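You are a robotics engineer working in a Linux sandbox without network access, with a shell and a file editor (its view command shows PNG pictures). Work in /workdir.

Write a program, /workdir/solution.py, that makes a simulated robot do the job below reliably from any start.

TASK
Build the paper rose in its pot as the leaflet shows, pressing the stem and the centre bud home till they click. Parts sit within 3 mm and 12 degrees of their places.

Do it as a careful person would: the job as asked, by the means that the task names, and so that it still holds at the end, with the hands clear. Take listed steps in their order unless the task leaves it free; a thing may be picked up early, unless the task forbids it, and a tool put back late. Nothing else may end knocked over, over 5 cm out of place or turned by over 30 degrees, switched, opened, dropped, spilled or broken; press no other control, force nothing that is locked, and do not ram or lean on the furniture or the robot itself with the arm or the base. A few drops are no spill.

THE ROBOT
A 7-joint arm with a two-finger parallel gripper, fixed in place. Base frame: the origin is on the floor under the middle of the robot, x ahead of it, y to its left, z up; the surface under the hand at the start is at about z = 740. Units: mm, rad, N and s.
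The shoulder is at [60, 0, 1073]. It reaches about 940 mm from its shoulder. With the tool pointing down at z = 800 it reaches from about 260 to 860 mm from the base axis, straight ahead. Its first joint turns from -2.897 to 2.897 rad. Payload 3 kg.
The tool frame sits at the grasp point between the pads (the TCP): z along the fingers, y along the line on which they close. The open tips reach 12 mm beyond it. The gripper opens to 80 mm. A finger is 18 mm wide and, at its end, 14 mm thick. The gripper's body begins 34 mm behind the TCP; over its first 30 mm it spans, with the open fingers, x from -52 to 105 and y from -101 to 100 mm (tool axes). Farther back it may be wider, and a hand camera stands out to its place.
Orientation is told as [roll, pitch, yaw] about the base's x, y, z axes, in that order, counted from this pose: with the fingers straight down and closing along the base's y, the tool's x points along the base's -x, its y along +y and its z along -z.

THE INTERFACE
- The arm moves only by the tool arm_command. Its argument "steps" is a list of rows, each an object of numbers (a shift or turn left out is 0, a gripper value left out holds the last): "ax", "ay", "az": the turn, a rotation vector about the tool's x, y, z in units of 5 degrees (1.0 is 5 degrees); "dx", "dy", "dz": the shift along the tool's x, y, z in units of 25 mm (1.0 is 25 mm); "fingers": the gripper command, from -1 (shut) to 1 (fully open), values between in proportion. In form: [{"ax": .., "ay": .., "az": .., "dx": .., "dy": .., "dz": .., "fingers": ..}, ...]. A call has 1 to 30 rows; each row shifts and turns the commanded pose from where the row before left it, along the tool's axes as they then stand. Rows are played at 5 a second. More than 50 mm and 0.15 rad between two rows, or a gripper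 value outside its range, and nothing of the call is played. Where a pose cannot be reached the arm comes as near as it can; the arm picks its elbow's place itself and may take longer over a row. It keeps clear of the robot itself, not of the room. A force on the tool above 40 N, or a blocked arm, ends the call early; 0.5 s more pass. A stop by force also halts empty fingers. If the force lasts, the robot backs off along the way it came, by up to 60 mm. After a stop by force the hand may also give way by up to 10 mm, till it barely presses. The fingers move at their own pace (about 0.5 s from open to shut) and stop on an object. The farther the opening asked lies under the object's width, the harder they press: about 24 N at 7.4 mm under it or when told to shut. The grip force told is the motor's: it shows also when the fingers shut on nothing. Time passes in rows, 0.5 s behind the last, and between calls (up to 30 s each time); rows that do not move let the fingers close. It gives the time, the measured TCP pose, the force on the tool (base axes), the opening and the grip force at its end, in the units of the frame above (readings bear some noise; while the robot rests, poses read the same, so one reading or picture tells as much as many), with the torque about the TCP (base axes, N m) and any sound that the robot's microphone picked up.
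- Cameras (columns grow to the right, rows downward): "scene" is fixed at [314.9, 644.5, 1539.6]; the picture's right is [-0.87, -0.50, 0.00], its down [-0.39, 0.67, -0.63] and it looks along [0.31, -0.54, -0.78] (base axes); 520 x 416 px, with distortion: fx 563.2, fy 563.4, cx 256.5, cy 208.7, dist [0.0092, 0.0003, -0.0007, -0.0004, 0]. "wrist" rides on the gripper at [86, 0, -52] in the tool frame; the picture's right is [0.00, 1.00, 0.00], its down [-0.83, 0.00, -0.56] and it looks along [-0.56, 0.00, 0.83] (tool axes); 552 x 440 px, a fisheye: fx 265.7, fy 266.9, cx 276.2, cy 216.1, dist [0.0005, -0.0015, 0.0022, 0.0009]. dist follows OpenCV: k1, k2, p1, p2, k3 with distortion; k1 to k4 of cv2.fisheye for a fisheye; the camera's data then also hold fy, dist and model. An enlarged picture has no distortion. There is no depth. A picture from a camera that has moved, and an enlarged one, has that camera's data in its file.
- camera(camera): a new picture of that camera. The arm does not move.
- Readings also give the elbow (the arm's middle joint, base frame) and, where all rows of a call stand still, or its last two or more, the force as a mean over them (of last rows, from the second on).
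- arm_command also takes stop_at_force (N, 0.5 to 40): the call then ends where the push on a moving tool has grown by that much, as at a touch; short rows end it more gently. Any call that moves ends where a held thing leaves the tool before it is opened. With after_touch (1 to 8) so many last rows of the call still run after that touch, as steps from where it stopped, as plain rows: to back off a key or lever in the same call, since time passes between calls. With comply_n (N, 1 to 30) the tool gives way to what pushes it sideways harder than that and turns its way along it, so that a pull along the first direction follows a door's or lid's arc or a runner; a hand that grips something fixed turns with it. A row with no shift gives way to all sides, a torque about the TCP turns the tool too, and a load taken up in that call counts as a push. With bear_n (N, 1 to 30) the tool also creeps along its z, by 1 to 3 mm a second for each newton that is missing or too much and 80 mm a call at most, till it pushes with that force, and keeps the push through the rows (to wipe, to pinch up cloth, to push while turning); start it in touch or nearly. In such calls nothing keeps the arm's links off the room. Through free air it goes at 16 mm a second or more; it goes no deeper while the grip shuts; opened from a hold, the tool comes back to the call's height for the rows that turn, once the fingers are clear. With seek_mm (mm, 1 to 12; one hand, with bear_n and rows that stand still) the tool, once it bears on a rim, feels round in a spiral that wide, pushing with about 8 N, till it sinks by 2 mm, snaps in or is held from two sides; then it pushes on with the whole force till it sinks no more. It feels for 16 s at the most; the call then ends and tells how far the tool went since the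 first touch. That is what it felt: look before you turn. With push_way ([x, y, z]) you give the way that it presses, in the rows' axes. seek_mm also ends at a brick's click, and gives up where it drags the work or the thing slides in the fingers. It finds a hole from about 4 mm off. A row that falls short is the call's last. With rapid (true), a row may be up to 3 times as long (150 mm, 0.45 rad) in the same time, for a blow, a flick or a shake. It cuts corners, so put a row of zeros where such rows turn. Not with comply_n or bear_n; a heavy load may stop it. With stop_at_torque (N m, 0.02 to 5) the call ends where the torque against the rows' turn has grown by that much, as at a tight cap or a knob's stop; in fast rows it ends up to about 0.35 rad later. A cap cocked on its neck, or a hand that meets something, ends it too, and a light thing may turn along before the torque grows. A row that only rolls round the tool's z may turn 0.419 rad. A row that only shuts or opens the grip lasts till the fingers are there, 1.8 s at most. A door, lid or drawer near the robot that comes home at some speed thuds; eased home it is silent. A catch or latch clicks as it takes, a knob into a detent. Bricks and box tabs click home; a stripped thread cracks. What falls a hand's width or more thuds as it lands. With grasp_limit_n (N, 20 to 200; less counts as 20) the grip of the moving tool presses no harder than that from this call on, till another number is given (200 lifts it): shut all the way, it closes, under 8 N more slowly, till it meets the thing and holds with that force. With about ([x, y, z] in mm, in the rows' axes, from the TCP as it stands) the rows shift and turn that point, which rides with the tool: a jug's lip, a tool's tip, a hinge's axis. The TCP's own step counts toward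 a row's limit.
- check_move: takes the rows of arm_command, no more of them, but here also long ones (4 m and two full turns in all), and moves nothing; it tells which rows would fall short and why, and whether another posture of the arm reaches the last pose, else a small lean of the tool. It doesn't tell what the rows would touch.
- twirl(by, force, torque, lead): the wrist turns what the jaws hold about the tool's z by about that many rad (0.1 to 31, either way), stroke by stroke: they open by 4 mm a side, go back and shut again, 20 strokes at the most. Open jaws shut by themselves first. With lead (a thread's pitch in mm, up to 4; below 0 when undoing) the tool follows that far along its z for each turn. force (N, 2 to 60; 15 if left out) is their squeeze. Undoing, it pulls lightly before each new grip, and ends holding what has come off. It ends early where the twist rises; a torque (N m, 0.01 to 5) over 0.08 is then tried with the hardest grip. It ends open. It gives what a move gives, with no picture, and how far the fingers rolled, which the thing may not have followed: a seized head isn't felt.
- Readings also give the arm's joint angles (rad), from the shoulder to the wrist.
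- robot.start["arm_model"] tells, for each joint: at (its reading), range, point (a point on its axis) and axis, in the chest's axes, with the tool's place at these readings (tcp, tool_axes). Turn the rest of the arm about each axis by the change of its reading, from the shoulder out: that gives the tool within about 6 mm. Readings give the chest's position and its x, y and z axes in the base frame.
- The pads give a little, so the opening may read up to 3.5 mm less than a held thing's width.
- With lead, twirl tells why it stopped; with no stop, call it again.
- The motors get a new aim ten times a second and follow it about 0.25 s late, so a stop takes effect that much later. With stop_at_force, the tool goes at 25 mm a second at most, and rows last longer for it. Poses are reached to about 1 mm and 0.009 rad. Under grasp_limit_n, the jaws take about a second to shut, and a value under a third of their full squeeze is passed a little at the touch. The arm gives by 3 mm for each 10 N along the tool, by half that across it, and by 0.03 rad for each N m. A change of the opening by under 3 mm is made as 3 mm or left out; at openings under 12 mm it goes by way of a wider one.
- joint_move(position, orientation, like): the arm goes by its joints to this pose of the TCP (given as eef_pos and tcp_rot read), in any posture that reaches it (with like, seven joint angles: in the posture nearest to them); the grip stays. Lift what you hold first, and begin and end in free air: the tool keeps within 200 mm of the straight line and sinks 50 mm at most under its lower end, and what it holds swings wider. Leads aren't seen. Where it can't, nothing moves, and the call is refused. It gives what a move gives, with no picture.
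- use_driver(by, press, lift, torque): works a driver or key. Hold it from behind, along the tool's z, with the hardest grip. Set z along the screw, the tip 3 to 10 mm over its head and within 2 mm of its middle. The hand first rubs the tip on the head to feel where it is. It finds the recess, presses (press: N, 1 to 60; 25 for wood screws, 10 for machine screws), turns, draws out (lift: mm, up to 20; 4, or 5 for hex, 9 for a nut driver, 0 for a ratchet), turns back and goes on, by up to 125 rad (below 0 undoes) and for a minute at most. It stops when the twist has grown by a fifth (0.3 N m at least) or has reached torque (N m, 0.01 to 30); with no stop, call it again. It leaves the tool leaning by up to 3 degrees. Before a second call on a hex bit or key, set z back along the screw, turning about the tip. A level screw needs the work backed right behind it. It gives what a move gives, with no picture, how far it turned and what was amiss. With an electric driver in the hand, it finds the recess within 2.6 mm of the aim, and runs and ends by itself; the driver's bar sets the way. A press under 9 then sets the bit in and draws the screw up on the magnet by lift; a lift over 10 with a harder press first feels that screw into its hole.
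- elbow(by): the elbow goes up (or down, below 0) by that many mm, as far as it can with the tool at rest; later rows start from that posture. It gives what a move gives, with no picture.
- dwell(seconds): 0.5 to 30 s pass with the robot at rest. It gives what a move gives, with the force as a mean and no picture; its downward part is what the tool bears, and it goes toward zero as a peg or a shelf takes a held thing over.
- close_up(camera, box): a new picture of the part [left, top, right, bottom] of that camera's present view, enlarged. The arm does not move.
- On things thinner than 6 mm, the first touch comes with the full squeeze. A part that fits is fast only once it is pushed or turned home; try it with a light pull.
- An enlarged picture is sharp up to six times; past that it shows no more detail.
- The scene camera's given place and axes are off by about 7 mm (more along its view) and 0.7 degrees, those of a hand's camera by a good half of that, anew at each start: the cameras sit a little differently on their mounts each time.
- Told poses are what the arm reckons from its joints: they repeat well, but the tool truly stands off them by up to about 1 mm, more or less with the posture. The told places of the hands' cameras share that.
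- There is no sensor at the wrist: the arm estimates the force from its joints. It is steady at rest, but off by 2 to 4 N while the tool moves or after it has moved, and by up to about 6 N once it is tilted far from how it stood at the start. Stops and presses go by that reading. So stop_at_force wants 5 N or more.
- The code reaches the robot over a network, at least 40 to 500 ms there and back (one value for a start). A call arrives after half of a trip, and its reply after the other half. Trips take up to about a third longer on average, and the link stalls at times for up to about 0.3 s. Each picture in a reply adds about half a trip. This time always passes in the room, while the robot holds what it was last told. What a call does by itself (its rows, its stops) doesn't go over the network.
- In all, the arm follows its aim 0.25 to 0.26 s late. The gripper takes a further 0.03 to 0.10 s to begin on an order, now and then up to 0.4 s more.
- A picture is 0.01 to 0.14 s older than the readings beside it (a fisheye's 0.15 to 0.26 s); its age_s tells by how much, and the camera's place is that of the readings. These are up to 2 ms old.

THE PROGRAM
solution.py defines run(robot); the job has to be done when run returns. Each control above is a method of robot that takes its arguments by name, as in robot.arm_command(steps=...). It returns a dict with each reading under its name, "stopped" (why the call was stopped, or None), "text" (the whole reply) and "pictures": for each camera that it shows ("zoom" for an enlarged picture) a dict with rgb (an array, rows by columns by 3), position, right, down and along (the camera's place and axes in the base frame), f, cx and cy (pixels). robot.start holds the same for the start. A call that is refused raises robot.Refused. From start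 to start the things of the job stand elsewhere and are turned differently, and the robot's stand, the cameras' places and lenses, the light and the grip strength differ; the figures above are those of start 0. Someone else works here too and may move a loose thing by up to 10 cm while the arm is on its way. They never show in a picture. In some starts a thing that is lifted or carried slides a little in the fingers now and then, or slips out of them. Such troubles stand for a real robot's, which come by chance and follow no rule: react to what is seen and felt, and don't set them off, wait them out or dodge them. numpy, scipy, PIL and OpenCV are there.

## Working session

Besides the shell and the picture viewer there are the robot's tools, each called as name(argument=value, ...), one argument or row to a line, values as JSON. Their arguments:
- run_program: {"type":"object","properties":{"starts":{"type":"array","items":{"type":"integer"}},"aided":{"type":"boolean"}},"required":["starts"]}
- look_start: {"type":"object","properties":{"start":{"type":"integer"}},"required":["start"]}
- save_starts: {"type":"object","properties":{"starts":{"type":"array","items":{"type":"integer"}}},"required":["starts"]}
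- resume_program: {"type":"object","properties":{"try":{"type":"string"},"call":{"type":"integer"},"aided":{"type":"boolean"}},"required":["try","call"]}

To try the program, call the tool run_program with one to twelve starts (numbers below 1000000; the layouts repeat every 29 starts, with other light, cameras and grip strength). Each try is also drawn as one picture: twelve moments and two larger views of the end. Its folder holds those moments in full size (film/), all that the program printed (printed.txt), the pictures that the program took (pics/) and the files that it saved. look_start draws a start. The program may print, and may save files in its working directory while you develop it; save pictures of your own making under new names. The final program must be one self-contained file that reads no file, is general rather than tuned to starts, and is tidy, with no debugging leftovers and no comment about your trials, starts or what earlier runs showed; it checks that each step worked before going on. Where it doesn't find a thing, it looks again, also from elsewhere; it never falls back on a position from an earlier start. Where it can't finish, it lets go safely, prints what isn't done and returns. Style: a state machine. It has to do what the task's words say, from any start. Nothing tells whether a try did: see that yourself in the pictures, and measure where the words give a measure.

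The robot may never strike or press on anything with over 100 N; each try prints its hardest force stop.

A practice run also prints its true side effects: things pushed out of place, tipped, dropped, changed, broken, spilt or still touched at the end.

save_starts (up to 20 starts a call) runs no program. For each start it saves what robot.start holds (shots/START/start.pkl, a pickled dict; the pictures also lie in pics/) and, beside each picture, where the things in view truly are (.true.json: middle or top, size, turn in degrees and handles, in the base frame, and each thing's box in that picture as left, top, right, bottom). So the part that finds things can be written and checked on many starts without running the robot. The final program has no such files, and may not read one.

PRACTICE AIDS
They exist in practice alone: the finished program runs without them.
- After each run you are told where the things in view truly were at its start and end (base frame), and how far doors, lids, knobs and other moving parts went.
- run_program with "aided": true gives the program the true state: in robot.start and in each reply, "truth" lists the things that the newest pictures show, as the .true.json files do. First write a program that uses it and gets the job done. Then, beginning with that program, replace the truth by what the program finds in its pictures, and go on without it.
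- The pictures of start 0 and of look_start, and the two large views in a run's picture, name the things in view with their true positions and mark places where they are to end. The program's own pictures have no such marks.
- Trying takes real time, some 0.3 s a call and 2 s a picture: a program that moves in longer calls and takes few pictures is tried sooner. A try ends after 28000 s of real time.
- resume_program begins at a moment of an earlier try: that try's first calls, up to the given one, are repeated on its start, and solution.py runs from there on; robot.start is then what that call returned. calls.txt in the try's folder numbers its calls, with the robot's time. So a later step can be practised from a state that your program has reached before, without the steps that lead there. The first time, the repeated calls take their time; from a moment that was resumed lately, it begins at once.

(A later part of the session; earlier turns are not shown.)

```bash
cd /workdir; cat src/m2_shapes.py; cat src/m1_arm.py
```

```text
# ---------------------------------------------------------------- shapes

BORE = 3.35     # the radius of the hole by which a part goes on the stem


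def sheet(points, closed=False):
    """Corners and triangles of a grid of points, closed into a tube if asked."""
    rows, columns = points.shape[:2]
    i, j = np.meshgrid(np.arange(rows - 1), np.arange(columns - (not closed)), indexing="ij")
    k = (j + 1) % columns
    quads = np.stack([i * columns + j, i * columns + k, (i + 1) * columns + k, (i + 1) * columns + j], -1)
    quads = quads.reshape(-1, 4)
    return points.reshape(-1, 3), np.r_[quads[:, [0, 1, 2]], quads[:, [0, 2, 3]]]


def joined(meshes):
    starts = np.cumsum([0] + [len(corners) for corners, _ in meshes])
    return (np.concatenate([corners for corners, _ in meshes]),
            np.concatenate([triangles + start for (_, triangles), start in zip(meshes, starts)]))


def lathe(profile, count=20):
    angle = np.arange(count) * 2 * np.pi / count
    r, z = np.array(profile, float).T[..., None]
    return sheet(np.stack([r * np.cos(angle), r * np.sin(angle), z + 0 * angle], -1), closed=True)


def around(mesh, count):
    return [(mesh[0] @ yawed(k * 2 * np.pi / count).T, mesh[1]) for k in range(count)]


def box_mesh(low, high):
    corners = np.array(list(product(*zip(low, high))), float)
    quads = np.array([[0, 1, 3, 2], [4, 6, 7, 5], [0, 4, 5, 1], [2, 3, 7, 6], [0, 2, 6, 4], [1, 5, 7, 3]])
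    return corners, np.r_[quads[:, [0, 1, 2]], quads[:, [0, 2, 3]]]


def leaf(inner, outer, low, high, arch, width, bulge, count):
    along, across = np.linspace(0, 1, count)[:, None], np.array([-1.0, 0.0, 1.0])
    x = inner + (outer - inner) * along + 0 * across
    y = width * np.sin(np.pi * (0.02 + 0.975 * along) ** bulge) * across
    return sheet(np.stack([x, y, low + (high - low) * along + 4 * arch * along * (1 - along) + 0 * across], -1))


def cup(rim, disc, round2, round4, skew, flat, flare, span, belly, waist, foot, top):
    """Five overlapping petals round a disc with a hole."""
    u, v = np.linspace(-1, 1, 9), np.array([0, 0.2, 0.45, 0.75, 1])[:, None]
    z = foot + (top - round2 * u ** 2 - round4 * u ** 4 - foot) * v
    h = (z - foot) / (top - foot)
    r = disc + (rim - disc) * h * (1 + (1 - h) * (belly + waist * (1 - 2 * h)))
    r = r + v ** 0.5 * (skew * u + flat * u ** 2) + v ** 4 * flare * u ** 2
    petal = sheet(np.stack([r * np.cos(u * span), r * np.sin(u * span), z], -1))
    return around(petal, 5) + [lathe([(BORE, 0), (disc, 0), (disc, 2.5), (BORE, 2.5), (BORE, 0)])]


def tube(profile):
    """A turned part with a hole for the stem."""
    return lathe([(BORE, 0)] + profile + [(BORE, profile[-1][1]), (BORE, 0)])


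def finger_boxes(opening):
    """The fingers in the tool frame, each as the box of its tip and that of its wider root."""
    boxes = []
    for side in (-1, 1):
        for half, near, far, back, front in ((9, 0, 14.5, -7, 12), (10.5, 4, 27, -36, -7)):
            left, right = sorted(side * (opening / 2 + y) for y in (near, far))
            boxes.append(((-half, left, back), (half, right, front)))
    return boxes


HAND_BOXES = [((-32, -102, -100), (32, 102, -35)),      # body
              ((-52, -17, -90), (-32, 17, -43)),        # connector
              ((32, -15, -100), (105, 15, -56)),        # camera boom
              ((72, -17, -56), (90, 17, -44)),          # lens
              ((-50, -50, -270), (50, 50, -100))]       # wrist


def surface_points(boxes, spacing):
    points = []
    for low, high in boxes:
        grid = np.stack(np.meshgrid(*[np.linspace(a, b, int(np.ceil((b - a) / spacing)) + 1)
                                      for a, b in zip(low, high)]), -1).reshape(-1, 3)
        points.append(grid[((grid == low) | (grid == high)).any(1)])
    return np.concatenate(points)


class Shape:
    """A mesh with its edges. Only those between the `matched` heights are looked for in pictures."""

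    def __init__(self, meshes, matched=(-np.inf, np.inf)):
        self.corners, self.triangles = joined(meshes)
        faces = {}
        for face, (a, b, c) in enumerate(self.triangles.tolist()):
            for edge in ((a, b), (b, c), (c, a)):
                faces.setdefault(tuple(sorted(edge)), []).append(face)
        self.edges = np.array(list(faces))
        self.sides = np.array([(pair[0], pair[-1]) for pair in faces.values()])
        heights = self.corners[self.edges, 2]
        self.clean = ((heights >= matched[0]) & (heights <= matched[1])).all(1)
        a, b, c = self.corners[self.triangles].transpose(1, 0, 2)
        self.normals = np.cross(b - a, c - a)
        areas = norm(self.normals, axis=1) + 1e-12
        self.normals /= areas[:, None]
        self.creased = (self.normals[self.sides[:, 0]] * self.normals[self.sides[:, 1]]).sum(1) < 0.75
        self.middle = np.array([0, 0, (self.corners[:, 2].min() + self.corners[:, 2].max()) / 2])
        self.radius = norm(self.corners - self.middle, axis=1).max()
        random = np.random.default_rng(0)
        chosen = random.choice(len(areas), 1500, p=areas / areas.sum())
        self.points = (random.dirichlet([1, 1, 1], 1500)[..., None] * self.corners[self.triangles[chosen]]).sum(1)
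        self.points = np.r_[self.corners, self.points]

    def mesh_at(self, frame):
        return carried(frame, self.corners), self.triangles


@dataclass(eq=False)
class Part:
    name: str
    shape: Shape
    colour: str
    size: tuple             # length and breadth of its outline from above
    seat: float             # height of its base over the pot's rim when it is in place
    width: float            # across the place where it is gripped
    grip: tuple             # that place, with the fingers closing along y
    floor: float            # the fingers stay this far over its base
    period: float = 0       # the turn after which it looks the same; 0 if any does
    phase: float = 0        # yaw of a petal or leaf from the board's long side when it is in place
    pinch: float = 20       # the jaws are asked to close this far under its width; less where it dents or twists
    lifts: tuple = ()       # heights on its axis, with their widths, at which it can also be lifted
    clear_fit: float = 0.8  # the quality of a fit that leaves no doubt


def layer(name, colour, size, seat, width, floor, phase, pinch, *petal):
    return Part(name + " petal layer", Shape(cup(*petal)), colour, size, seat, width, (0, 0, 21), floor, FIFTH,
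                phase, pinch, ((16, width),), 0.63)


FIFTH = 2 * np.pi / 5
STEM_LENGTH, STEM_TOP, BUD_LENGTH = 98, 74, 32
STEM_MESH = lathe([(0.01, 0), (2.3, 0), (3, 1), (3, 72), (3, 97), (2.3, 98), (0.01, 98)], 16)
STEM_TIP = Shape([STEM_MESH], matched=(70, 99))
STEM = Part("stem", Shape([STEM_MESH]), "green", (100, 8), STEM_TOP - STEM_LENGTH, 6, (0, 0, 91), 70,
            lifts=((30, 6), (50, 6), (70, 6)))
SPRIG = Part("leaf sprig", Shape(around(leaf(4.86, 44, 8.2, 24.4, 0.8, 12, 0.83, 9), 2)
                                 + [tube([(6.5, 0), (6.5, 29.8)])]),
             "green", (88, 25), 0, 13, (0, 0, 27), 10, np.pi, lifts=((4, 13),))
CALYX = Part("calyx", Shape(around(leaf(9, 21.26, 18.64, 12.95, 0.26, 4, 0.85, 7), 5)
                            + [tube([(6.56, 0), (7, 7.63), (10.46, 16.72), (10.46, 19.7)])]),
             "green", (39, 35), 30, 41, (6.2, 0, 13), 2, FIFTH, pinch=7, lifts=((3, 14),))
LAYERS = [
    layer("white", "white", (62, 59), 50, 61, 9, 0, 7.4,
          30.81, 15.04, 4.44, 2.87, 0.29, 0.46, 0.84, 0.71, 1.03, 0.5, -0.59, 22.87),
    layer("cream", "cream", (55, 51), 53, 52, 10, FIFTH / 2, 6.4,
          26.55, 12.89, 3.59, 4.75, 0.33, 0.42, 0.88, 0.72, 0.99, 0.48, -0.55, 22.76),
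    layer("pale pink", "pink", (47, 43), 56, 44, 11, 0, 6.4,
          22.46, 10.83, 4.79, 2.45, 0.34, 0.07, 1.49, 0.7, 0.98, 0.84, 0.36, 22.98),
    layer("deep pink", "magenta", (40, 36), 59, 35.5, 12.5, FIFTH / 2, 6,
          18.22, 8.73, 3.87, 4.57, 0.21, 0.23, 1.63, 0.73, 0.92, 1.12, 0.59, 22.77),
    layer("red", "red", (31, 27), 62, 27.5, 14, 0, 6.5,
          13.94, 6.67, 2.83, 5.75, 0.32, 0.14, 1.58, 0.75, 0.74, 1.08, 1.18, 22.88)]
BUD_PROFILE = [(BORE, 9), (BORE, 0), (5.6, 0), (7.5, 4.95), (8.3, 11.1), (7.7, 18.5), (6, 18.6), (8, 21), (7.3, 25.5),
               (4.5, 30.5), (0.01, 30.5)]
BUD = Part("centre bud", Shape([lathe(BUD_PROFILE)], matched=(0, 18.55)), "red", (31, 18), 65, 17, (0, 0, 25), 16,
           lifts=((7, 17), (15, 17)))
PARTS = [STEM, SPRIG, CALYX] + LAYERS + [BUD]

POT = Shape([lathe([(37, -40), (43, -6.4), (45.9, -6.4), (45.9, 0.6), (42.2, 0.6), (42, -1.1), (5.5, -1.1), (3.3, -3.4),
                    (3.3, -20)], 40)])
TABLE_TOP, BOARD_SIZE, BOARD_THICKNESS, POT_HEIGHT = 740, np.array([600, 260]), 9, 50
POT_ON_BOARD, HOLDER_ON_BOARD = np.array([0, 40, POT_HEIGHT]), np.array([-105, 70, 0])
PEGS_ON_BOARD = [(-205, 58, 0), (125, 58, 0), (225, 58, 0), (-215, -50, 0), (-115, -50, 0), (30, -70, 0),
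                 (125, -50, 0), (225, -50, 0)]
"""Builds the paper rose in its pot, as the leaflet shows.

The program is a state machine (class Builder). It finds the board, the pot and the parts in its
pictures, fits a model of each part's shape to enlarged views, plans a grasp that is clear both
where the part lies and over the stem, measures the part in the hand, threads it on and checks its
seat. Units are mm, rad, N and s. A pose is a 4 x 4 matrix; many functions take stacks of them.
"""
from copy import copy
from dataclasses import dataclass
from functools import cached_property
from itertools import product

import cv2
import numpy as np
from numpy import radians as rad
from numpy.linalg import inv, norm
from scipy import ndimage
from scipy.optimize import linear_sum_assignment
from scipy.spatial.transform import Rotation


class Setback(Exception):
    """A step did not work; the state machine tries again another way."""


# ---------------------------------------------------------------- geometry

UP = np.array([0.0, 0.0, 1.0])
HAND_DOWN = np.diag([-1.0, 1.0, -1.0])


def turn(vector):
    vector = np.array(vector, float)
    return Rotation.from_rotvec(vector.reshape(-1, 3)).as_matrix().reshape(vector.shape + (3,))


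def turn_vector(rotation):
    flat = np.array(rotation).reshape(-1, 3, 3)
    return Rotation.from_matrix(flat).as_rotvec().reshape(rotation.shape[:-1])


def yawed(angle):
    return turn(np.multiply.outer(angle, UP))


def flipped(matrix):
    return np.swapaxes(matrix, -1, -2)


def pose(rotation=np.eye(3), place=(0, 0, 0)):
    rotation, place = np.asarray(rotation), np.asarray(place, float)
    result = np.zeros(np.broadcast_shapes(rotation.shape[:-2], place.shape[:-1]) + (4, 4))
    result[..., :3, :3], result[..., :3, 3], result[..., 3, 3] = rotation, place, 1
    return result


def shifted(frame, shift):
    return pose(place=shift) @ frame


def carried(frame, points):
    """Points given in a frame, expressed in that frame's parent."""
    return np.asarray(points, float) @ flipped(frame[..., :3, :3]) + frame[..., None, :3, 3]


def place_of(frame, point):
    return frame[..., :3, :3] @ np.asarray(point, float) + frame[..., :3, 3]


def wrapped(angle, period=2 * np.pi):
    return (angle + period / 2) % period - period / 2


def angle_between(a, b):
    return norm(turn_vector(flipped(a[..., :3, :3]) @ b[..., :3, :3]), axis=-1)


def lean_and_yaw(rotation):
    """Splits a rotation into a yaw and the level turn vector that then leans the z axis."""
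    axis = np.cross(UP, rotation[..., 2]) + [1e-12, 0, 0]
    size = norm(axis, axis=-1, keepdims=True)
    lean = axis / size * np.arctan2(size, rotation[..., 2:, 2])
    rest = flipped(turn(lean)) @ rotation
    return lean, np.arctan2(rest[..., 1, 0], rest[..., 0, 0])


def tilt_of(frame):
    return np.arccos(np.clip(frame[..., 2, 2], -1, 1))


def tool_tilt(tool):
    return np.pi - tilt_of(tool)


def bearing(point):
    return np.arctan2(point[..., 1], point[..., 0])


def tool_coordinates(tool):
    """Place, lean and yaw of the tool, the yaw counted within the range of the wrist."""
    lean, yaw = lean_and_yaw(tool[..., :3, :3] @ HAND_DOWN)
    middle = bearing(tool[..., :3, 3]) + np.pi / 4
    return np.concatenate([tool[..., :3, 3], lean, (middle + wrapped(yaw - middle))[..., None]], -1)


def between(start, end, step=36.0):
    """Tool poses from just after start to end, at most one row apart."""
    a, b = tool_coordinates(start), tool_coordinates(end)
    if angle_between(start, end) < 0.3:
        b[6] = a[6] + wrapped(b[6] - a[6])
    turning = norm(b[3:6] - a[3:6]) + abs(b[6] - a[6])
    count = int(np.ceil(max(norm(b[:3] - a[:3]) / step, turning / 0.14, 1)))
    c = a + np.arange(1, count + 1)[:, None] / count * (b - a)
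    return pose(turn(c[:, 3:6]) @ yawed(c[:, 6]) @ HAND_DOWN, c[:, :3])


# ---------------------------------------------------------------- the arm

class Arm:
    """Moves the tool through poses and keeps the latest readings."""

    def __init__(self, robot):
        self.robot = robot
        self.model = {key: np.array(value, float) for key, value in robot.start["arm_model"].items()}
        self.chest = np.array(robot.start["chest position"], float)
        self.clicked = False
        self.read(robot.start)
        self.aim = self.tool.copy()
        self.resting = True

    def read(self, reply):
        rotation = Rotation.from_euler("xyz", reply["tcp_rot"]).as_matrix() @ HAND_DOWN
        self.tool = pose(rotation, reply["eef_pos"])
        self.width, self.squeeze = reply["width"], reply["grip_force"]
        self.joints = np.array(reply["joint angles"])
        self.clicked |= "snap" in reply["text"] or "click" in reply["text"]
        self.resting = False
        return reply

    def rows(self, poses):
        steps = inv(np.concatenate([self.aim[None], poses[:-1]])) @ poses
        turns = np.degrees(turn_vector(steps[:, :3, :3])) / 5
        turns[norm(turns, axis=1) < 1e-3] = 0
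        names = ("ax", "ay", "az", "dx", "dy", "dz")
        return [dict(zip(names, row)) for row in np.c_[turns, steps[:, :3, 3] / 25].tolist()]

    def follow(self, poses, **options):
        """Plays the poses as rows; returns True if a touch ended the move."""
        for first in range(0, len(poses), 30):
            part, start = poses[first:first + 30], self.aim
            reply = self.read(self.robot.arm_command(steps=self.rows(part), **options))
            self.aim = part[-1].copy()
            stopped = str(reply["stopped"] or "")
            if stopped or "out of reach" in reply["text"]:
                straight = angle_between(start, self.aim) < 1e-3
                self.aim = pose(start[:3, :3], self.tool[:3, 3]) if straight else self.tool.copy()
                if "force" in stopped and "stop_at_force" in options:
                    return True
                raise Setback("a move ended early: " + (stopped or "out of reach"))
        return False

    def move(self, goal, step=36.0):
        self.follow(between(self.aim, goal, step))

    def feel(self, goal, force, step=1.0):
        """Creeps straight to the goal; returns True if it met that force on the way."""
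        return self.follow(between(self.aim, goal, step), stop_at_force=force)

    def swing(self, goal, posture):
        """Goes to the goal by the joints, in stages short enough to be direct, and arrives in that posture."""
        stages = np.linspace(self.joints, posture, int(abs(posture - self.joints).max() / 1.3) + 2)[1:]
        for tool, joints in zip(np.r_[self.kinematics(stages)[0][:-1], goal[None]], stages):
            angles = Rotation.from_matrix(tool[:3, :3] @ HAND_DOWN).as_euler("xyz")
            reply = self.read(self.robot.joint_move(position=tool[:3, 3].tolist(), orientation=angles.tolist(),
                                                    like=joints.tolist()))
            self.aim = tool.copy()
            if reply["stopped"]:
                raise Setback(f"a move ended early: {reply['stopped']}")

    def settle(self):
        if not self.resting:
            self.read(self.robot.dwell(seconds=0.5))
            self.resting = True

    def move_exactly(self, goal):
        """Goes to the goal, then takes out most of the error with which it landed."""
        self.move(goal, 15)
        for _ in range(3):
            self.settle()
            error = goal[:3, 3] - self.tool[:3, 3]
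            if norm(error[:2]) < 0.35:
                break
            self.move(shifted(self.aim, 0.7 * error))

    def set_opening(self, width, **options):
        row = {"fingers": float(np.clip(width / 40 - 1, -1, 1))}
        self.read(self.robot.arm_command(steps=[row], **options))

    def is_holding(self):
        return self.width > 3 and self.squeeze > 2.5

    def can_follow(self, poses):
        """Asks the robot whether every pose of a path from the present one is in reach."""
        if not len(poses):
            return True
        picks = np.unique(np.linspace(0, len(poses) - 1, 30).round().astype(int))
        try:
            return "fall short" not in self.robot.check_move(steps=self.rows(poses[picks]))["text"]
        except self.robot.Refused:
            return False

    def kinematics(self, joints):
        """Tool poses, Jacobians (turns weighted as 200 mm a rad) and joint places for rows of joint angles."""
        frame, axes, points = pose(place=np.tile(self.chest, (len(joints), 1))), [], []
        for axis, point, change in zip(self.model["axis"], self.model["point"], (joints - self.model["at"]).T):
            axes.append(frame[:, :3, :3] @ axis)
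            points.append(place_of(frame, point))
            rotation = turn(np.outer(change, axis))
            frame = frame @ pose(rotation, point - rotation @ point)
        tool = frame @ pose(self.model["tool_axes"].T, self.model["tcp"])
        axes, points = np.stack(axes, 1), np.stack(points, 1)
        return tool, flipped(np.concatenate([np.cross(axes, tool[:, None, :3, 3] - points), 200 * axes], 2)), points

    def postures(self, tools, like=None):
        """Joint angles for each pose, with the elbow up or else near those given, and how awkward they are:
        0 if easy, infinite if the pose is out of reach or the forearm too near the table."""
        low, high = self.model["range"].T + [[0.1], [-0.1]]
        low[3] = 0.68
        joints = np.tile([0, 0.3, 0, 1.6, 0, 0.5, 0] if like is None else like, (len(tools), 1))
        if like is None:
            joints[:, 0] = bearing(tools[:, :3, 3])
            joints[:, 6] = np.clip(joints[:, 0] - tool_coordinates(tools)[:, 6], low[6], high[6])
        ease = np.array([1, 1, 0.05, 1, 1, 1, 1])
        for _ in range(24):
            tool, jacobian, points = self.kinematics(joints)
            twist = turn_vector(tools[:, :3, :3] @ flipped(tool[:, :3, :3]))
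            error = np.c_[tools[:, :3, 3] - tool[:, :3, 3], 200 * twist]
            free = flipped(jacobian * ease)
            step = (free @ np.linalg.solve(jacobian @ free + 60 * np.eye(6), error[..., None]))[..., 0]
            step /= np.maximum(1, abs(step).max(1, keepdims=True) / 0.35)
            joints = np.clip(joints + step, low, high)
        room = np.minimum(joints - low, high - joints).min(1)
        forearm = points[:, 3:6, 2].min(1) - TABLE_TOP
        cost = 30 * np.maximum(0, 0.3 - room) + 15 * abs(joints[:, 2]) + 0.3 * np.maximum(0, 150 - forearm)
        return joints, np.where((norm(error, axis=1) < 1.5) & (forearm > 115), cost, np.inf)

    def strain(self, tools):
        return self.postures(tools)[1] if len(tools) else np.zeros(0)


# ---------------------------------------------------------------- the cameras

class View:
    """A picture with its camera's pose and lens."""

    def __init__(self, picture):
        u, _, vt = np.linalg.svd(np.array([picture["right"], picture["down"], picture["along"]]).T)
        self.told = pose(u @ vt, picture["position"])
        self.camera = self.told
        self.rgb = np.asarray(picture["rgb"])
        self.size = np.array(self.rgb.shape[1::-1])
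        self.focus = np.array([picture["f"], picture.get("fy", picture["f"])])
        self.centre = np.array([picture["cx"], picture["cy"]])
        self.fisheye = picture["dist"] if picture.get("model") == "fisheye" else None
        self.blockers = np.zeros((0, 3, 3))

    @cached_property
    def smooth(self):
        return cv2.GaussianBlur(self.rgb.astype(np.float32), (0, 0), 0.8)

    @cached_property
    def edge_maps(self):
        """The strength of edges in eight directions, at half the picture's size."""
        small = cv2.pyrDown(self.smooth)
        level = cv2.GaussianBlur(small, (0, 0), 2) + 12
        down, right = [slope / level @ CONTRASTS for slope in np.gradient(small, axis=(0, 1))]
        contrast = np.array([norm(right * np.cos(way) + down * np.sin(way), axis=-1)
                             for way in np.arange(8) * np.pi / 8])
        return ndimage.gaussian_filter((contrast / (contrast + 0.06)) ** 2, (0, 0.7, 0.7))

    def behind(self, mesh):
        """The same picture, with a mesh that may hide things in it."""
        view = copy(self)
        view.blockers = np.r_[self.blockers, self.local(mesh[0])[mesh[1]]]
        return view

    def moved_to(self, camera):
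        """The same picture, taken as seen from that pose."""
        view = copy(self)
        view.camera = camera
        return view

    def pixels(self, points):
        """The pixels of points that are given in the camera's own frame."""
        if self.fisheye is None:
            return self.centre + self.focus * points[..., :2] / np.maximum(points[..., 2:], 1e-3)
        side = norm(points[..., :2], axis=-1, keepdims=True) + 1e-9
        angle = np.arctan2(side, points[..., 2:])
        angle = angle * (1 + sum(k * angle ** (2 * i + 2) for i, k in enumerate(self.fisheye)))
        return self.centre + self.focus * angle * points[..., :2] / side

    def local(self, points):
        return (points - self.camera[:3, 3]) @ self.camera[:3, :3]


def sampled(image, pixels):
    pixels = pixels.astype(np.float32)
    return cv2.remap(image, pixels[..., 0], pixels[..., 1], cv2.INTER_LINEAR, borderMode=cv2.BORDER_REPLICATE)


class Eye:
    """The wrist camera."""

    def __init__(self, arm):
        self.arm = arm
        self.lens = View(arm.robot.start["pictures"]["wrist"])
        self.mounts = [inv(arm.tool) @ self.lens.told]
        self.correction = np.eye(4)

    @property
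    def mount(self):
        """The camera's pose in the tool frame, from all readings so far and the calibration."""
        mean = np.mean(self.mounts, 0)
        u, _, vt = np.linalg.svd(mean[:3, :3])
        return pose(u @ vt, mean[:3, 3]) @ self.correction

    def view(self, picture):
        view = View(picture)
        self.mounts.append(inv(self.arm.tool) @ view.told)
        view.camera = view.told @ self.correction
        corners, triangles = joined([box_mesh(*box) for box in finger_boxes(self.arm.width)])
        return view.behind((carried(self.arm.tool, corners), triangles))

    def wide(self):
        self.arm.settle()
        return self.view(self.arm.robot.camera(camera="wrist")["pictures"]["wrist"])

    def zoom(self, point, radius):
        """An enlarged picture of the ball of that radius round the point."""
        self.arm.settle()
        local = place_of(inv(self.arm.tool @ self.mount), point)
        half = max(radius / norm(local) * self.lens.focus[0], 40)
        middle = np.clip(self.lens.pixels(local), half, self.lens.size - half)
        box = np.r_[middle - half, middle + half].clip(0, np.tile(self.lens.size, 2))
        return self.view(self.arm.robot.close_up(camera="wrist", box=box.tolist())["pictures"]["zoom"])
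```

```bash
cd /workdir; cat src/m3_fit.py; cat src/m4_site.py
```

```text
# ---------------------------------------------------------------- fitting shapes to enlarged pictures

CONTRASTS = np.array([[1 / 3, 1 / 3, 1 / 3], [1.3, -1.3, 0], [-0.65, -0.65, 1.3]], np.float32).T


def depths(view, pixels, triangles):
    """The depth of the first of the triangles (camera frame) at each pixel; huge where there is none."""
    rays = np.c_[(pixels - view.centre) / view.focus, np.ones(len(pixels))]
    duals = np.cross(np.roll(triangles, -1, 1), np.roll(triangles, -2, 1))
    duals /= (duals[:, 0] * triangles[:, 0]).sum(1)[:, None, None] + 1e-9
    a, b, c = rays @ duals.transpose(1, 2, 0)
    return 1 / np.where((a >= 0) & (b >= 0) & (c >= 0), a + b + c, 0).max(1, initial=1e-9)


class Outline:
    """Points on the edges that a shape shows in a view: their places, pixels, normals and weights."""

    def __init__(self, shape, frame, view, spacing=9):
        seen_from = inv(view.camera) @ frame
        corners = carried(seen_from, shape.corners)
        facing = (shape.normals @ seen_from[:3, :3].T * corners[shape.triangles[:, 0]]).sum(1) > 0
        one, other = shape.sides.T
        chosen = np.flatnonzero(((one == other) | (facing[one] != facing[other]) | shape.creased) & shape.clean)
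        ends = view.pixels(corners)[shape.edges[chosen]]
        runs = ends[:, 1] - ends[:, 0]
        marks = np.r_[0, np.cumsum(norm(runs, axis=1))]
        steps = np.linspace(0, len(chosen), int(min(marks[-1] / spacing, 900)) + 2)
        steps = np.interp(steps * marks[-1] / len(chosen), marks, np.arange(len(marks)))[1:-1]
        index = steps.astype(int)
        start, end = corners[shape.edges[chosen[index]]].transpose(1, 0, 2)
        local = start + (end - start) * (steps - index)[:, None]
        pixels, depth = view.pixels(local), local[:, 2]
        normals = runs[index] @ [[0, -1], [1, 0]] / norm(runs[index], axis=1, keepdims=True)

        far, near = -np.sort([-depths(view, pixels + side * normals, corners[shape.triangles])
                              for side in (1.2, -1.2)], 0)
        keep = (near > depth - 1.2) | ((far > depth + 1.5) & (near > depth - 4))
        keep &= (far > depth + 3) | shape.creased[chosen[index]]
        keep &= ((pixels > 6) & (pixels < view.size - 6)).all(1) & (depth > 10)
        for side in (4, -4):
            keep &= depths(view, pixels + side * normals, view.blockers) > depth
        self.local, self.pixels, self.normals = local[keep], pixels[keep], normals[keep]
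        self.weights = np.where(far[keep] > 1e8, 1, 0.36)
        self.scale = view.focus[0] / max(place_of(seen_from, shape.middle)[2], 10)

    def best_shift(self, view, reach):
        """The shift in pixels, up to `reach` mm, that lays the outline best on the picture's edges."""
        n = int(reach * self.scale / 2) + 1
        maps = np.pad(view.edge_maps, ((0, 0), (n, n), (n, n)))
        ways = np.round(bearing(self.normals) * 8 / np.pi).astype(int) % 8
        votes = np.zeros((2 * n + 1, 2 * n + 1))
        for way, (x, y) in zip(ways, np.round(self.pixels / 2).astype(int)):
            votes += maps[way, y:y + 2 * n + 1, x:x + 2 * n + 1]
        shifts = np.stack(np.meshgrid(*[np.arange(-n, n + 1)] * 2), -1).reshape(-1, 2)
        return 2.0 * shifts[np.argmax(votes.ravel() * (1 - 0.15 * (shifts ** 2).sum(1) / n ** 2))]

    def nearest_edges(self, view, spread):
        """How far along its normal each point finds an edge (pixels), and how sure that is (0 to 1)."""
        offsets = np.arange(-2.5 * spread - 1, 2.5 * spread + 1.1, 0.5)
        lines = self.pixels[:, None] + self.normals[:, None] * offsets[:, None]
        along = self.normals[:, None] @ [[0, 1], [-1, 0]]
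        profile = sum(sampled(view.smooth, lines + k * along) for k in (-3, -1.5, 0, 1.5, 3)) / 5
        slope = 2 * ndimage.gaussian_filter1d(profile, 2, axis=1, order=1)
        steep = norm(slope @ CONTRASTS, axis=2)
        contrast = norm(slope / (ndimage.gaussian_filter1d(profile, 4, axis=1) + 12) @ CONTRASTS, axis=2)
        peak = (steep[:, 1:-1] >= steep[:, :-2]) & (steep[:, 1:-1] > steep[:, 2:])
        sure = peak * (contrast / (contrast + 0.04))[:, 1:-1] ** 2
        i, k = np.arange(len(sure)), (sure * np.exp(-0.5 * (offsets[1:-1] / spread) ** 2)).argmax(1)
        a, b, c = steep[i, k], steep[i, k + 1], steep[i, k + 2]
        return offsets[k + 1] + np.clip(0.25 * (a - c) / np.minimum(a - 2 * b + c, -1e-9), -0.5, 0.5), sure[i, k]


class Fit:
    """The pose of a shape that best explains the edges in some views.

    `doubt` tells how far the first guess may be off: three shifts of the point at height `pivot` on
    the shape's axis, then three turns, in the axes in which the cameras' poses are given. With
    `mount_doubt` the camera's place on the hand is corrected too. `quality` is the share of the
    outline that lies on edges, in the worst view.
    """

    def __init__(self, shape, guess, views, doubt, pivot=None, reach=4.0, mount_doubt=(1e-6,) * 6,
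                 spreads=(None, 8, 6, 4, 3, 2, 2)):
        self.shape, self.guess, self.views = shape, guess, views
        self.pivot = place_of(guess, shape.middle if pivot is None else pivot * UP)
        self.doubt = np.r_[doubt, mount_doubt, np.full(3 * len(views), 0.25 if len(views) > 1 else 1e-6)]
        self.change = np.zeros(len(self.doubt))
        self.quality = 0.0
        for spread in spreads:
            if not self.improve(spread, reach):
                self.quality = 0.0
                break

    @property
    def frame(self):
        rotation = turn(self.change[3:6])
        return pose(rotation, self.pivot + self.change[:3] - rotation @ self.pivot) @ self.guess

    @property
    def correction(self):
        return pose(turn(self.change[9:12]), self.change[6:9])

    def improve(self, spread, reach):
        """One round of finding edges and moving the shape to them; False if too little of it shows."""
        rows, errors, weights, shares = [], [], [], []
        for number, view in enumerate(self.views):
            own = slice(12 + 3 * number, 15 + 3 * number)
            view = view.moved_to(shifted(view.camera @ self.correction, self.change[own]))
            outline = Outline(self.shape, self.frame, view)
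            if len(outline.weights) < 12:
                return False
            if spread:
                offsets, sure = outline.nearest_edges(view, spread)
            else:
                offsets, sure = outline.normals @ outline.best_shift(view, reach), 1
            local, normals = outline.local, outline.normals
            slopes = np.c_[normals, -(normals * local[:, :2]).sum(1) / local[:, 2]]
            outer = slopes @ view.camera[:3, :3].T
            levers = carried(view.camera, local) - self.pivot - self.change[:3]
            row = np.zeros((len(local), len(self.doubt)))
            row[:, :12] = np.c_[outer, np.cross(levers, outer), -slopes, -np.cross(local, slopes)]
            row[:, own] = -outer
            rows.append(row)
            errors.append(offsets * local[:, 2] / view.focus[0])
            weights.append(outline.weights * sure)
            on_edge = np.minimum(sure / 0.3, 1) * np.exp(-0.5 * (errors[-1] / 0.35) ** 2)
            shares.append(np.average(on_edge, weights=outline.weights))
        self.quality = min(shares)
        rows, errors, weights = np.concatenate(rows), np.concatenate(errors), np.concatenate(weights) / 0.4 ** 2
        step = np.zeros(len(self.doubt))
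        for _ in range(6):
            trust = weights / (1 + ((errors - rows @ step) / (0.07 * (spread or 100))) ** 2)
            normal = rows.T @ (rows * trust[:, None]) + np.diag(self.doubt ** -2)
            step = np.linalg.solve(normal, rows.T @ (trust * errors) - self.change / self.doubt ** 2)
        self.change = self.change + step
        return True


def silhouette(part, view, tint, target, shade):
    """The patch of the part's colour that an enlarged view shows at the target, or None.
    What is darker than most of it by more than `shade` (a logarithm) is left out."""
    red, blue, light = colours(cv2.GaussianBlur(view.rgb, (0, 0), 1.2 if part is SPRIG else 2), tint)
    mask = colour_mask(part.colour, red, blue)
    local = view.local(target)
    near = np.zeros(mask.shape, np.uint8)
    scale = view.focus[0] / local[2]
    cv2.circle(near, tuple(view.pixels(local).astype(int).tolist()), int(part.shape.radius * scale), 1, -1)
    near = near.astype(bool)
    if (mask & near).any():
        mask &= light > np.percentile(light[mask & near], 75) - shade
    if part is SPRIG:
        labels, count = ndimage.label(ndimage.distance_transform_edt(~mask) < 2.5 * scale)
    else:
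        thinnest = 0.5 if part is CALYX else 1.6
        core = ndimage.distance_transform_edt(mask) > thinnest * scale
        labels, count = ndimage.label(ndimage.distance_transform_edt(~core) < thinnest * scale + 1)
    areas = np.bincount(labels[near & mask], minlength=count + 1)[1:]
    if not count or areas.max() < 100 * scale ** 2:
        return None
    return ndimage.binary_fill_holes(mask & (labels == areas.argmax() + 1))


def all_rotations(period, count=300):
    """Rotations spread evenly over all that look different; the first ones stand upright."""
    index = np.arange(count)
    leans = np.arccos(1 - 2 * index / (count - 1))[:, None] * yawed(2.39996 * index)[..., 0]
    return (turn(leans)[:, None] @ yawed(np.arange(0, max(period, 0.1) - 1e-6, rad(9)))).reshape(-1, 3, 3)


def matched_frames(part, views, masks, target):
    """Poses of the part in all rotations, each laid on the silhouettes, and its misfit in mm."""
    rotations, ways = all_rotations(part.period), yawed(np.arange(24) * np.pi / 12)[:, :2, 0]
    frames = pose(rotations, target - rotations @ part.shape.middle)
    corners = part.shape.corners[abs(norm(part.shape.corners[:, :2], axis=1) - BORE) > 0.01].astype(np.float32)
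    rims = [cv2.convexHull(cv2.findNonZero(mask.astype(np.uint8)))[:, 0] for mask in masks]
    for _ in range(3):
        rows, errors, shown = [], [], []
        for view, rim in zip(views, rims):
            pixels = view.pixels(carried((inv(view.camera) @ frames).astype(np.float32), corners))
            outmost = rim[(rim @ ways.T).argmax(0)]
            scale = view.focus[0] / view.local(target)[2]
            slopes = np.c_[ways, -(ways * (outmost - view.centre) / view.focus).sum(1)]
            rows.append(slopes @ view.camera[:3, :3].T)
            errors.append(((outmost * ways).sum(1) - (ways @ flipped(pixels)).max(2)) / scale)
            shown.append((pixels, scale))
        errors = np.concatenate(errors, 1)
        frames = shifted(frames, errors @ np.linalg.pinv(np.concatenate(rows)).T)
    misfit = abs(errors).mean(1)
    for mask, (pixels, scale) in zip(masks, shown):
        outside = sampled(ndimage.distance_transform_edt(~mask).astype(np.float32), pixels) / scale
        misfit += 3 * outside.mean(1) / len(masks)
    return frames, misfit


def difference(part, a, b):
    """The angle between poses of a part, up to its symmetry."""
    lean, yaw = lean_and_yaw(flipped(a[..., :3, :3]) @ b[..., :3, :3])
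    return np.hypot(norm(lean, axis=-1), wrapped(yaw, part.period) if part.period else 0)


def roughness(part, frame, views, height):
    """How strong the edges are that the views show at that height of the part's axis."""
    spots = carried(frame, np.array(list(product((-2.5, 0, 2.5), repeat=3))) + height * UP)[None]
    return np.mean([sampled(view.edge_maps.max(0), view.pixels(view.local(spots)) / 2).mean() for view in views])


def pose_on_table(part, views, tint, target, levels):
    """The fit of a loose part to two views, or None. It is likely to rest between those two levels."""

    def floating(frames):
        lowest = (frames[..., 2, :3] @ part.shape.corners.T).min(-1) + frames[..., 2, 3]
        return np.clip(np.maximum(levels[0] - lowest, lowest - levels[1]) - 1.5, 0, 5)

    def merit(fit):
        frills = roughness(part, fit.frame, views, 24) - roughness(part, fit.frame, views, 9) if part is BUD else 0
        return fit.quality - 0.02 * floating(fit.frame) + frills

    doubt, fits = [3, 3, 3, 0.2, 0.2, 0.2], []
    for yaw, level in product(np.arange(0, part.period - 0.01, rad(18)), set(levels)):
        upright = pose(yawed(yaw), np.r_[target[:2], level])
        fits.append(Fit(part.shape, upright, views, [6, 6, 1, 0.05, 0.05, 0.2], reach=12))
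    for shade in (0.55, 9, 0.3) if part.colour == "white" else (9, 0.55):
        masks = [silhouette(part, view, tint, target, shade) for view in views]
        if any(mask is None for mask in masks):
            continue
        frames, misfit = matched_frames(part, views, masks, target)
        misfit += 0.1 * floating(frames)
        for _ in range(7):
            frame = frames[misfit.argmin()]
            misfit[difference(part, frame, frames) < rad(20)] = np.inf
            fits.append(Fit(part.shape, frame, views, doubt, spreads=(12, 8, 6, 4, 3, 2, 2)))
        if max(fit.quality for fit in fits) > part.clear_fit:
            break
    return max(fits, key=merit, default=None)


# ---------------------------------------------------------------- the work site

CELL = 2.0
MAP_LOW, MAP_HIGH = np.array([-560, -520]), np.array([560, 440])
MAP_X, MAP_Y = np.meshgrid(*[np.arange(a, b + 1, CELL) for a, b in zip(MAP_LOW, MAP_HIGH)])
ON_BOARD = (abs(MAP_X) <= BOARD_SIZE[0] / 2) & (abs(MAP_Y) <= BOARD_SIZE[1] / 2)


def greenness(rgb):
    light = np.log(rgb.astype(np.float32) + 4)
    return np.clip(light[..., 1] - np.maximum(light[..., 0], light[..., 2]), -0.06, 0.1)


def find_rectangle(green, cell, angles):
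    """The board in a top view of greenness: contrast of its outline, middle (cells), angle."""
    best = (-np.inf, None, None)
    middle = (np.array(green.shape[::-1]) - 1) / 2

    def total(image, grown):
        size = tuple(int(n) | 1 for n in np.round((BOARD_SIZE + 2 * grown) / cell))
        return cv2.boxFilter(image, -1, size, normalize=False, borderType=cv2.BORDER_CONSTANT)

    for angle in angles:
        warp = cv2.getRotationMatrix2D(tuple(middle), np.degrees(angle), 1)
        image = cv2.warpAffine(green, warp, green.shape[::-1])
        contrast = (total(image, 16) - 2 * total(image, 0) + total(image, -16)) * cell ** 2
        _, peak, _, spot = cv2.minMaxLoc(contrast / (32 * BOARD_SIZE.sum()))
        if peak > best[0]:
            best = (peak, cv2.invertAffineTransform(warp) @ [*spot, 1], angle)
    return best


def board_from_afar(views, height):
    """A first pose of the board from pictures of the whole table, or None."""
    x, y = np.meshgrid(np.arange(-200, 1400, 4.0), np.arange(-1200, 1200, 4.0))
    points = np.stack([x, y, np.full_like(x, height)], -1)
    green, count = np.zeros(x.shape, np.float32), np.zeros(x.shape, np.float32)
    for view in views:
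        pixels, seen = view_of(view, points)
        green += seen * greenness(sampled(view.rgb, pixels))
        count += seen
    contrast, spot, angle = find_rectangle(green / np.maximum(count, 1), 4, rad(np.arange(0, 180, 2.5)))
< truncated lines 281-298 >
..., 2] > 0.52 * norm(local, axis=-1))
    if len(view.blockers):
        seen &= local[..., 1] < 0.65 * local[..., 2]
    return pixels, seen


def colours(rgb, tint):
    """Redness and blueness against the board's own colour, and brightness, all as logarithms."""
    rgb = rgb.astype(np.float32) + 4
    light = np.log(rgb)
    return light[..., 0] - light[..., 1] - tint[0], light[..., 2] - light[..., 1] - tint[1], np.log(rgb.mean(-1))


def colour_mask(colour, red, blue):
    if colour == "green":
        return (red < -0.17) & (blue < -0.48)
    if colour == "white":
        return (red > -0.04) & (red < 0.2) & (blue < -0.06) & (blue > -0.28)
    if colour == "cream":
        return (red > 0) & (red < 0.5) & (blue < -0.28)
    return (red > (0.25 if colour == "pink" else 0.55)) & (blue > -0.25)


@dataclass
class Blob:
    """A patch of one colour in a top view that may be a part."""
    colour: str
    place: np.ndarray
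    size: np.ndarray
    heading: float
    hue: tuple
    doubt: float
    steepness: float

    def frame(self, part, board):
        """A rough pose of the part if this is it: upright, but for a stem, which cannot stand."""
        rotation = board[:3, :3] @ yawed(self.heading) @ turn([0, rad(90) * (part is STEM), 0])
        return pose(rotation, self.place - rotation @ part.shape.middle)

    def mismatch(self, part):
        red, blue = self.hue
        if self.colour != (part.colour if part.colour in ("green", "white", "cream") else "pink"):
            return 100.0
        hue = {"pink": max(red - 0.65, 0) / 0.1, "magenta": max(0.27 * red + 0.08 - blue, 0.8 - red, 0) / 0.1,
               "red": max(blue - 0.25 * red, 0.8 - red, 0) / 0.1}.get(part.colour, 0)
        sizes = [part.size] + [(20, 18)] * (part is BUD)
        size = min(norm(np.log(self.size / size) / [0.14, 0.2]) for size in sizes)
        return min(np.hypot(size, hue) + self.doubt, 100.0)


def patches(mask, are_round):
    """Each patch of a mask, a little grown, with a box round it. Round things that touch are told apart."""
    labels, _ = ndimage.label(ndimage.binary_dilation(mask, iterations=1 if are_round else 2))
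    for index, box in enumerate(ndimage.find_objects(labels), 1):
        box = tuple(slice(max(side.start - 5, 0), side.stop + 5) for side in box)
        patch = labels[box] == index
        depth = ndimage.gaussian_filter(ndimage.distance_transform_edt(ndimage.binary_fill_holes(patch)), 0.7)
        middles = np.argwhere((depth == ndimage.maximum_filter(depth, 15)) & (depth > 4))
        if are_round and len(middles) > 1 and np.ptp(middles, axis=0).max() > 8:
            for middle in middles:
                yield box, norm(np.indices(patch.shape).T - middle, axis=-1).T < depth[tuple(middle)] + 1.5
        else:
            yield box, patch


class TopView:
    """A wide picture, redrawn over the map at the height of the board's top."""

    def __init__(self, view, board):
        self.view = view
        self.points = carried(board, np.stack([MAP_X, MAP_Y, 0 * MAP_X], -1))
        pixels, self.seen = view_of(view, self.points)
        self.rgb = sampled(view.rgb, pixels)
        rays = view.camera[:3, 3] - self.points
        self.steepness = self.seen * rays[..., 2] / norm(rays, axis=-1)

    def tint(self):
        red, blue, _ = colours(self.rgb[self.seen & ON_BOARD], (0, 0))
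        return np.median(red), np.median(blue)

    def read_colours(self, tint):
        """Marks what is bare mat or bare board."""
        self.red, self.blue, light = colours(self.rgb, tint)
        grain = 3 * np.exp(-light)
        mat = np.hypot(self.red + 0.26, self.blue + 0.2) < 0.11 + grain
        level = np.clip(40 * (light - 0.5 * mat), 0, 255).astype(np.uint8)
        self.bright = level - cv2.medianBlur(level, 61).astype(float) > 40 * 0.3
        grey = np.hypot(self.red, self.blue) < 0.13 + grain
        board = grey & ON_BOARD & ~(self.bright & (self.blue < -0.05))
        edge = ndimage.binary_dilation(ON_BOARD, iterations=3) & ~ndimage.binary_erosion(ON_BOARD, iterations=3)
        mixed = edge & (self.red < 0.1) & (abs(self.blue - 0.77 * self.red) < 0.11)
        self.bare = mat | board | mixed

    def blobs(self):
        for colour in ("green", "white", "cream", "pink"):
            mask = colour_mask(colour, self.red, self.blue) & (self.steepness > 0.55)
            if colour == "white":
                mask = ndimage.binary_closing(mask & ~self.bare, iterations=2)
            if colour != "green":
                mask = ndimage.binary_opening(mask, iterations=2)
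            for box, grown in patches(mask, colour != "green"):
                own = grown & mask[box]
                if not 25 < own.sum() < 2000:
                    continue
                ring = ndimage.binary_dilation(grown, iterations=4) & ~ndimage.binary_dilation(grown, iterations=1)
                doubt = 6 * (~self.bare[box][ring]).mean() + 6 * (~self.seen[box][ring]).mean()
                cells = np.c_[MAP_X[box][own], MAP_Y[box][own]]
                axes = np.linalg.eigh(np.cov(cells.T))[1][:, ::-1]
                steepness = self.steepness[box][own].mean()
                place = self.points[box][own].mean(0)
                ray = self.view.camera[:3, 3] - place
                place = place + ray / ray[2] * (12 - BOARD_THICKNESS * (not ON_BOARD[box][own].any()))
                yield Blob(colour, place, np.ptp(cells @ axes, axis=0) + 1, bearing(axes[:, 0]),
                           (np.median(self.red[box][own]), np.median(self.blue[box][own])), doubt, steepness)


def leaflet_edge(covered):
    """The ends of the leaflet's foot: the longest straight front of what stands behind the board, or None."""
    behind = ndimage.binary_opening(covered & (MAP_Y > BOARD_SIZE[1] / 2 + 4), np.ones((15, 3)))
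    x, y = MAP_X[0], np.where(behind.any(0), MAP_Y[behind.argmax(0), 0], np.nan)
    best = []
    for i in range(0, len(x) - 100, 5):
        slope = (y[i + 100] - y[i]) / (x[i + 100] - x[i])
        on_line = abs(y[i] + slope * (x - x[i]) - y) < 4
        runs, _ = ndimage.label(ndimage.binary_closing(on_line, iterations=12) | on_line)
        chosen = np.flatnonzero(on_line & (runs == runs[i]))
        best = max(best, chosen, key=len)
    if len(best) * CELL < 280:
        return None
    ends = x[best[[0, -1]]]
    return np.c_[ends, np.polyval(np.polyfit(x[best], y[best], 1), ends)]


class Site:
    """The board's pose and a map of heights over it, for keeping the hand clear of things."""

    def __init__(self, board):
        self.board, self.loose, self.placed = board, {}, {}
        self.set_board(board)
        self.leaflet = np.array([[-280.0, 150], [280, 150]])
        self.clutter = np.zeros_like(MAP_X)
        self.covered = np.zeros_like(ON_BOARD)
        self.tint = np.zeros(2)

    def set_board(self, board):
        self.placed = {part: board @ inv(self.board) @ frame for part, frame in self.placed.items()}
        self.board = board
        self.pot = pose(board[:3, :3], place_of(board, POT_ON_BOARD))

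    def trace_board(self, views):
        """Improves the board's pose from wide pictures taken over it."""
        tops = [TopView(view, self.board) for view in views]
        weights = [top.steepness ** 8 for top in tops]
        green = sum(greenness(top.rgb) * weight for top, weight in zip(tops, weights)) / (sum(weights) + 1e-9)
        contrast, spot, angle = find_rectangle(green.astype(np.float32), CELL, rad(np.arange(-5, 5.1, 0.5)))
        if contrast < 0.05:
            raise Setback("the board is not where it seemed to be")
        self.set_board(self.board @ pose(yawed(angle), np.r_[MAP_LOW + CELL * spot, 0]))

    def survey(self, views):
        """Maps the leaflet and other clutter from wide pictures; returns the blobs that may be parts."""
        tops = [TopView(view, self.board) for view in views]
        self.tint = np.array(max(tops, key=lambda top: top.steepness[ON_BOARD].sum()).tint())
        for top in tops:
            top.read_colours(self.tint)
        steep = np.array([top.steepness > 0.55 for top in tops])
        self.covered = steep.any(0) & ~(steep & [top.bare for top in tops]).any(0)
        edge = leaflet_edge(self.covered)
        if edge is not None:
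            self.leaflet = edge
        blobs = []
        printed = self.leaflet_heights() > 30
        found = [blob for top in tops for blob in top.blobs()
                 if not (printed[self.cells(self.on_board(blob.place))] or self.is_rose(blob, top.view))]
        for blob in sorted(found, key=lambda blob: blob.doubt - 8 * blob.steepness):
            if all(norm((blob.place - other.place)[:2]) > 22 or blob.colour != other.colour for other in blobs):
                blobs.append(blob)
        return blobs

    def is_rose(self, blob, view):
        """Whether the line of sight to the blob passes through the pot or what stands in it."""
        ray = view.camera[:3, 3] - blob.place
        top = 90 if self.placed else 0
        heights = self.pot[2, 3] + np.linspace(-POT_HEIGHT + 10, top, 12) - blob.place[2]
        offsets = norm((blob.place + np.outer(heights / ray[2], ray) - self.pot[:3, 3])[:, :2], axis=1)
        return (offsets < np.where(heights < POT_HEIGHT, 44, 5 + 26 * (len(self.placed) > 3))).any()

    def map_clutter(self):
        """Gives heights to all that the survey saw, but for the parts and fixtures that have their own."""
        covered = self.covered & (self.distances(self.pot[:3, 3]) > 62 + 25 * bool(self.placed))
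        covered &= ~ndimage.binary_dilation(np.isfinite(self.leaflet_heights()), iterations=3)
        for part, frame in self.loose.items():
            covered &= self.distances(place_of(frame, part.shape.middle)) > min(part.size[0], 88) / 2 + 7
        covered = ndimage.binary_opening(covered, np.ones((2, 2)))
        depth = ndimage.distance_transform_edt(covered) * CELL
        self.clutter = np.where(covered, np.clip(1.5 * depth + 4, 11, 85), 0)

    def on_board(self, point):
        return place_of(inv(self.board), point)

    def distances(self, point):
        x, y, _ = self.on_board(point)
        return np.hypot(MAP_X - x, MAP_Y - y)

    def leaflet_heights(self):
        start, end = self.leaflet
        x, y = (end - start) / norm(end - start)
        along = (MAP_X - start[0]) * x + (MAP_Y - start[1]) * y
        behind = (MAP_Y - start[1]) * x - (MAP_X - start[0]) * y
        inside = (along > -8) & (along < norm(end - start) + 8) & (behind > -4) & (behind < 210)
        return np.where(inside, np.minimum(1.9 * behind - BOARD_THICKNESS, 265), -np.inf)

    def heights(self, without=()):
        """Heights over the board's top of all that stands there, but for some parts."""
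        heights = np.where(ON_BOARD, 0.0, -BOARD_THICKNESS) + self.clutter
        heights = np.maximum(heights, self.leaflet_heights())
        heights[self.distances(place_of(self.board, HOLDER_ON_BOARD)) < 13] = 21
        for peg in PEGS_ON_BOARD:
            heights[self.distances(place_of(self.board, peg)) < 3.5] = 8
        for radius, top in ((50, 12), (47, POT_HEIGHT)):
            heights[self.distances(self.pot[:3, 3]) < radius] = top
        for part, frame in {**self.loose, **self.placed}.items():
            if part not in without:
                points = carried(inv(self.board) @ frame, part.shape.points)
                np.maximum.at(heights, self.cells(points), points[:, 2])
        return heights.astype(np.float32)

    def levels(self, point, radius):
        """The lowest and the highest bare surface within that radius of the point."""
        on_board = ON_BOARD[self.distances(point) < radius]
        return self.board[2, 3] - BOARD_THICKNESS * np.array([not on_board.all(), not on_board.any()])

    def rested(self, part, frame):
        """The pose of a part, raised if it seems to sink a little into the table or the board."""
        points = carried(inv(self.board) @ frame, part.shape.corners)
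        on_board = (abs(points[:, :2]) < BOARD_SIZE / 2 - 3).all(1)
        sunk = -(points[:, 2] + BOARD_THICKNESS * ~on_board).min()
        return shifted(frame, sunk * UP) if 0 < sunk < 3 else frame

    def stem(self):
        return self.placed[STEM] if self.placed else self.loose[STEM]

    def mouth(self):
        """Where the next part begins to go on: the stem's tip, or the hole in the pot."""
        if self.placed:
            return place_of(self.placed[STEM], STEM_LENGTH * UP)
        return self.pot[:3, 3] - 3 * UP

    def is_on_stem(self, frame):
        return norm((frame[:3, 3] - self.mouth())[:2]) < 5

    def home(self, part):
        return pose(self.pot[:3, :3] @ yawed(part.phase), np.r_[self.mouth()[:2], self.pot[2, 3] + part.seat])

    def before_last(self):
        """The site as it will be when all parts but the last are in place."""
        site = copy(self)
        site.placed = {part: self.home(part) for part in PARTS[:-1]}
        site.loose = {}
        return site

    def rose(self, without=()):
        """The mesh of the pot and of what is in place on it."""
        meshes = [part.shape.mesh_at(frame) for part, frame in self.placed.items() if part not in without]
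        return joined(meshes + [POT.mesh_at(self.pot)] * (POT not in without))

    def rose_points(self):
        return np.concatenate([carried(self.pot, POT.corners)]
                              + [carried(frame, part.shape.points[:900]) for part, frame in self.placed.items()])

    @staticmethod
    def cells(points):
        index = np.clip((points[..., :2] - MAP_LOW) / CELL + 0.5, 0, (MAP_HIGH - MAP_LOW) / CELL).astype(np.intp)
        return index[..., 1], index[..., 0]


class Room:
    """Free space at one moment, at a tight and at a wide berth."""

    def __init__(self, site, without=()):
        self.site = site
        self.bare = site.heights(without)
        self.tight, self.wide = [cv2.dilate(self.bare, cv2.getStructuringElement(cv2.MORPH_ELLIPSE, (n, n)))
                                 for n in (3, 13)]

    def gap(self, frames, points, heights):
        """For each frame, the least height of the points that it carries over the map."""
        frames = (inv(self.site.board) @ frames).astype(np.float32)
        gaps = []
        for first in range(0, len(frames), 200):
            local = carried(frames[first:first + 200], points)
            gaps.append((local[..., 2] - heights[self.site.cells(local)]).min(1))
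        return np.concatenate(gaps) if gaps else np.zeros(0)


BODY_POINTS = np.r_[surface_points(HAND_BOXES[:4], 7), surface_points(HAND_BOXES[4:], 17)]
BODY_EDGES = np.concatenate([np.linspace((x, low[1], high[2]), (x, high[1], high[2]), (high[1] - low[1]) // 17 + 1)
                             for low, high in HAND_BOXES[:4] for x in (low[0], high[0])])


def hand_points(*openings):
    return np.concatenate([BODY_POINTS] + [surface_points(finger_boxes(opening), 3.7) for opening in openings])
```

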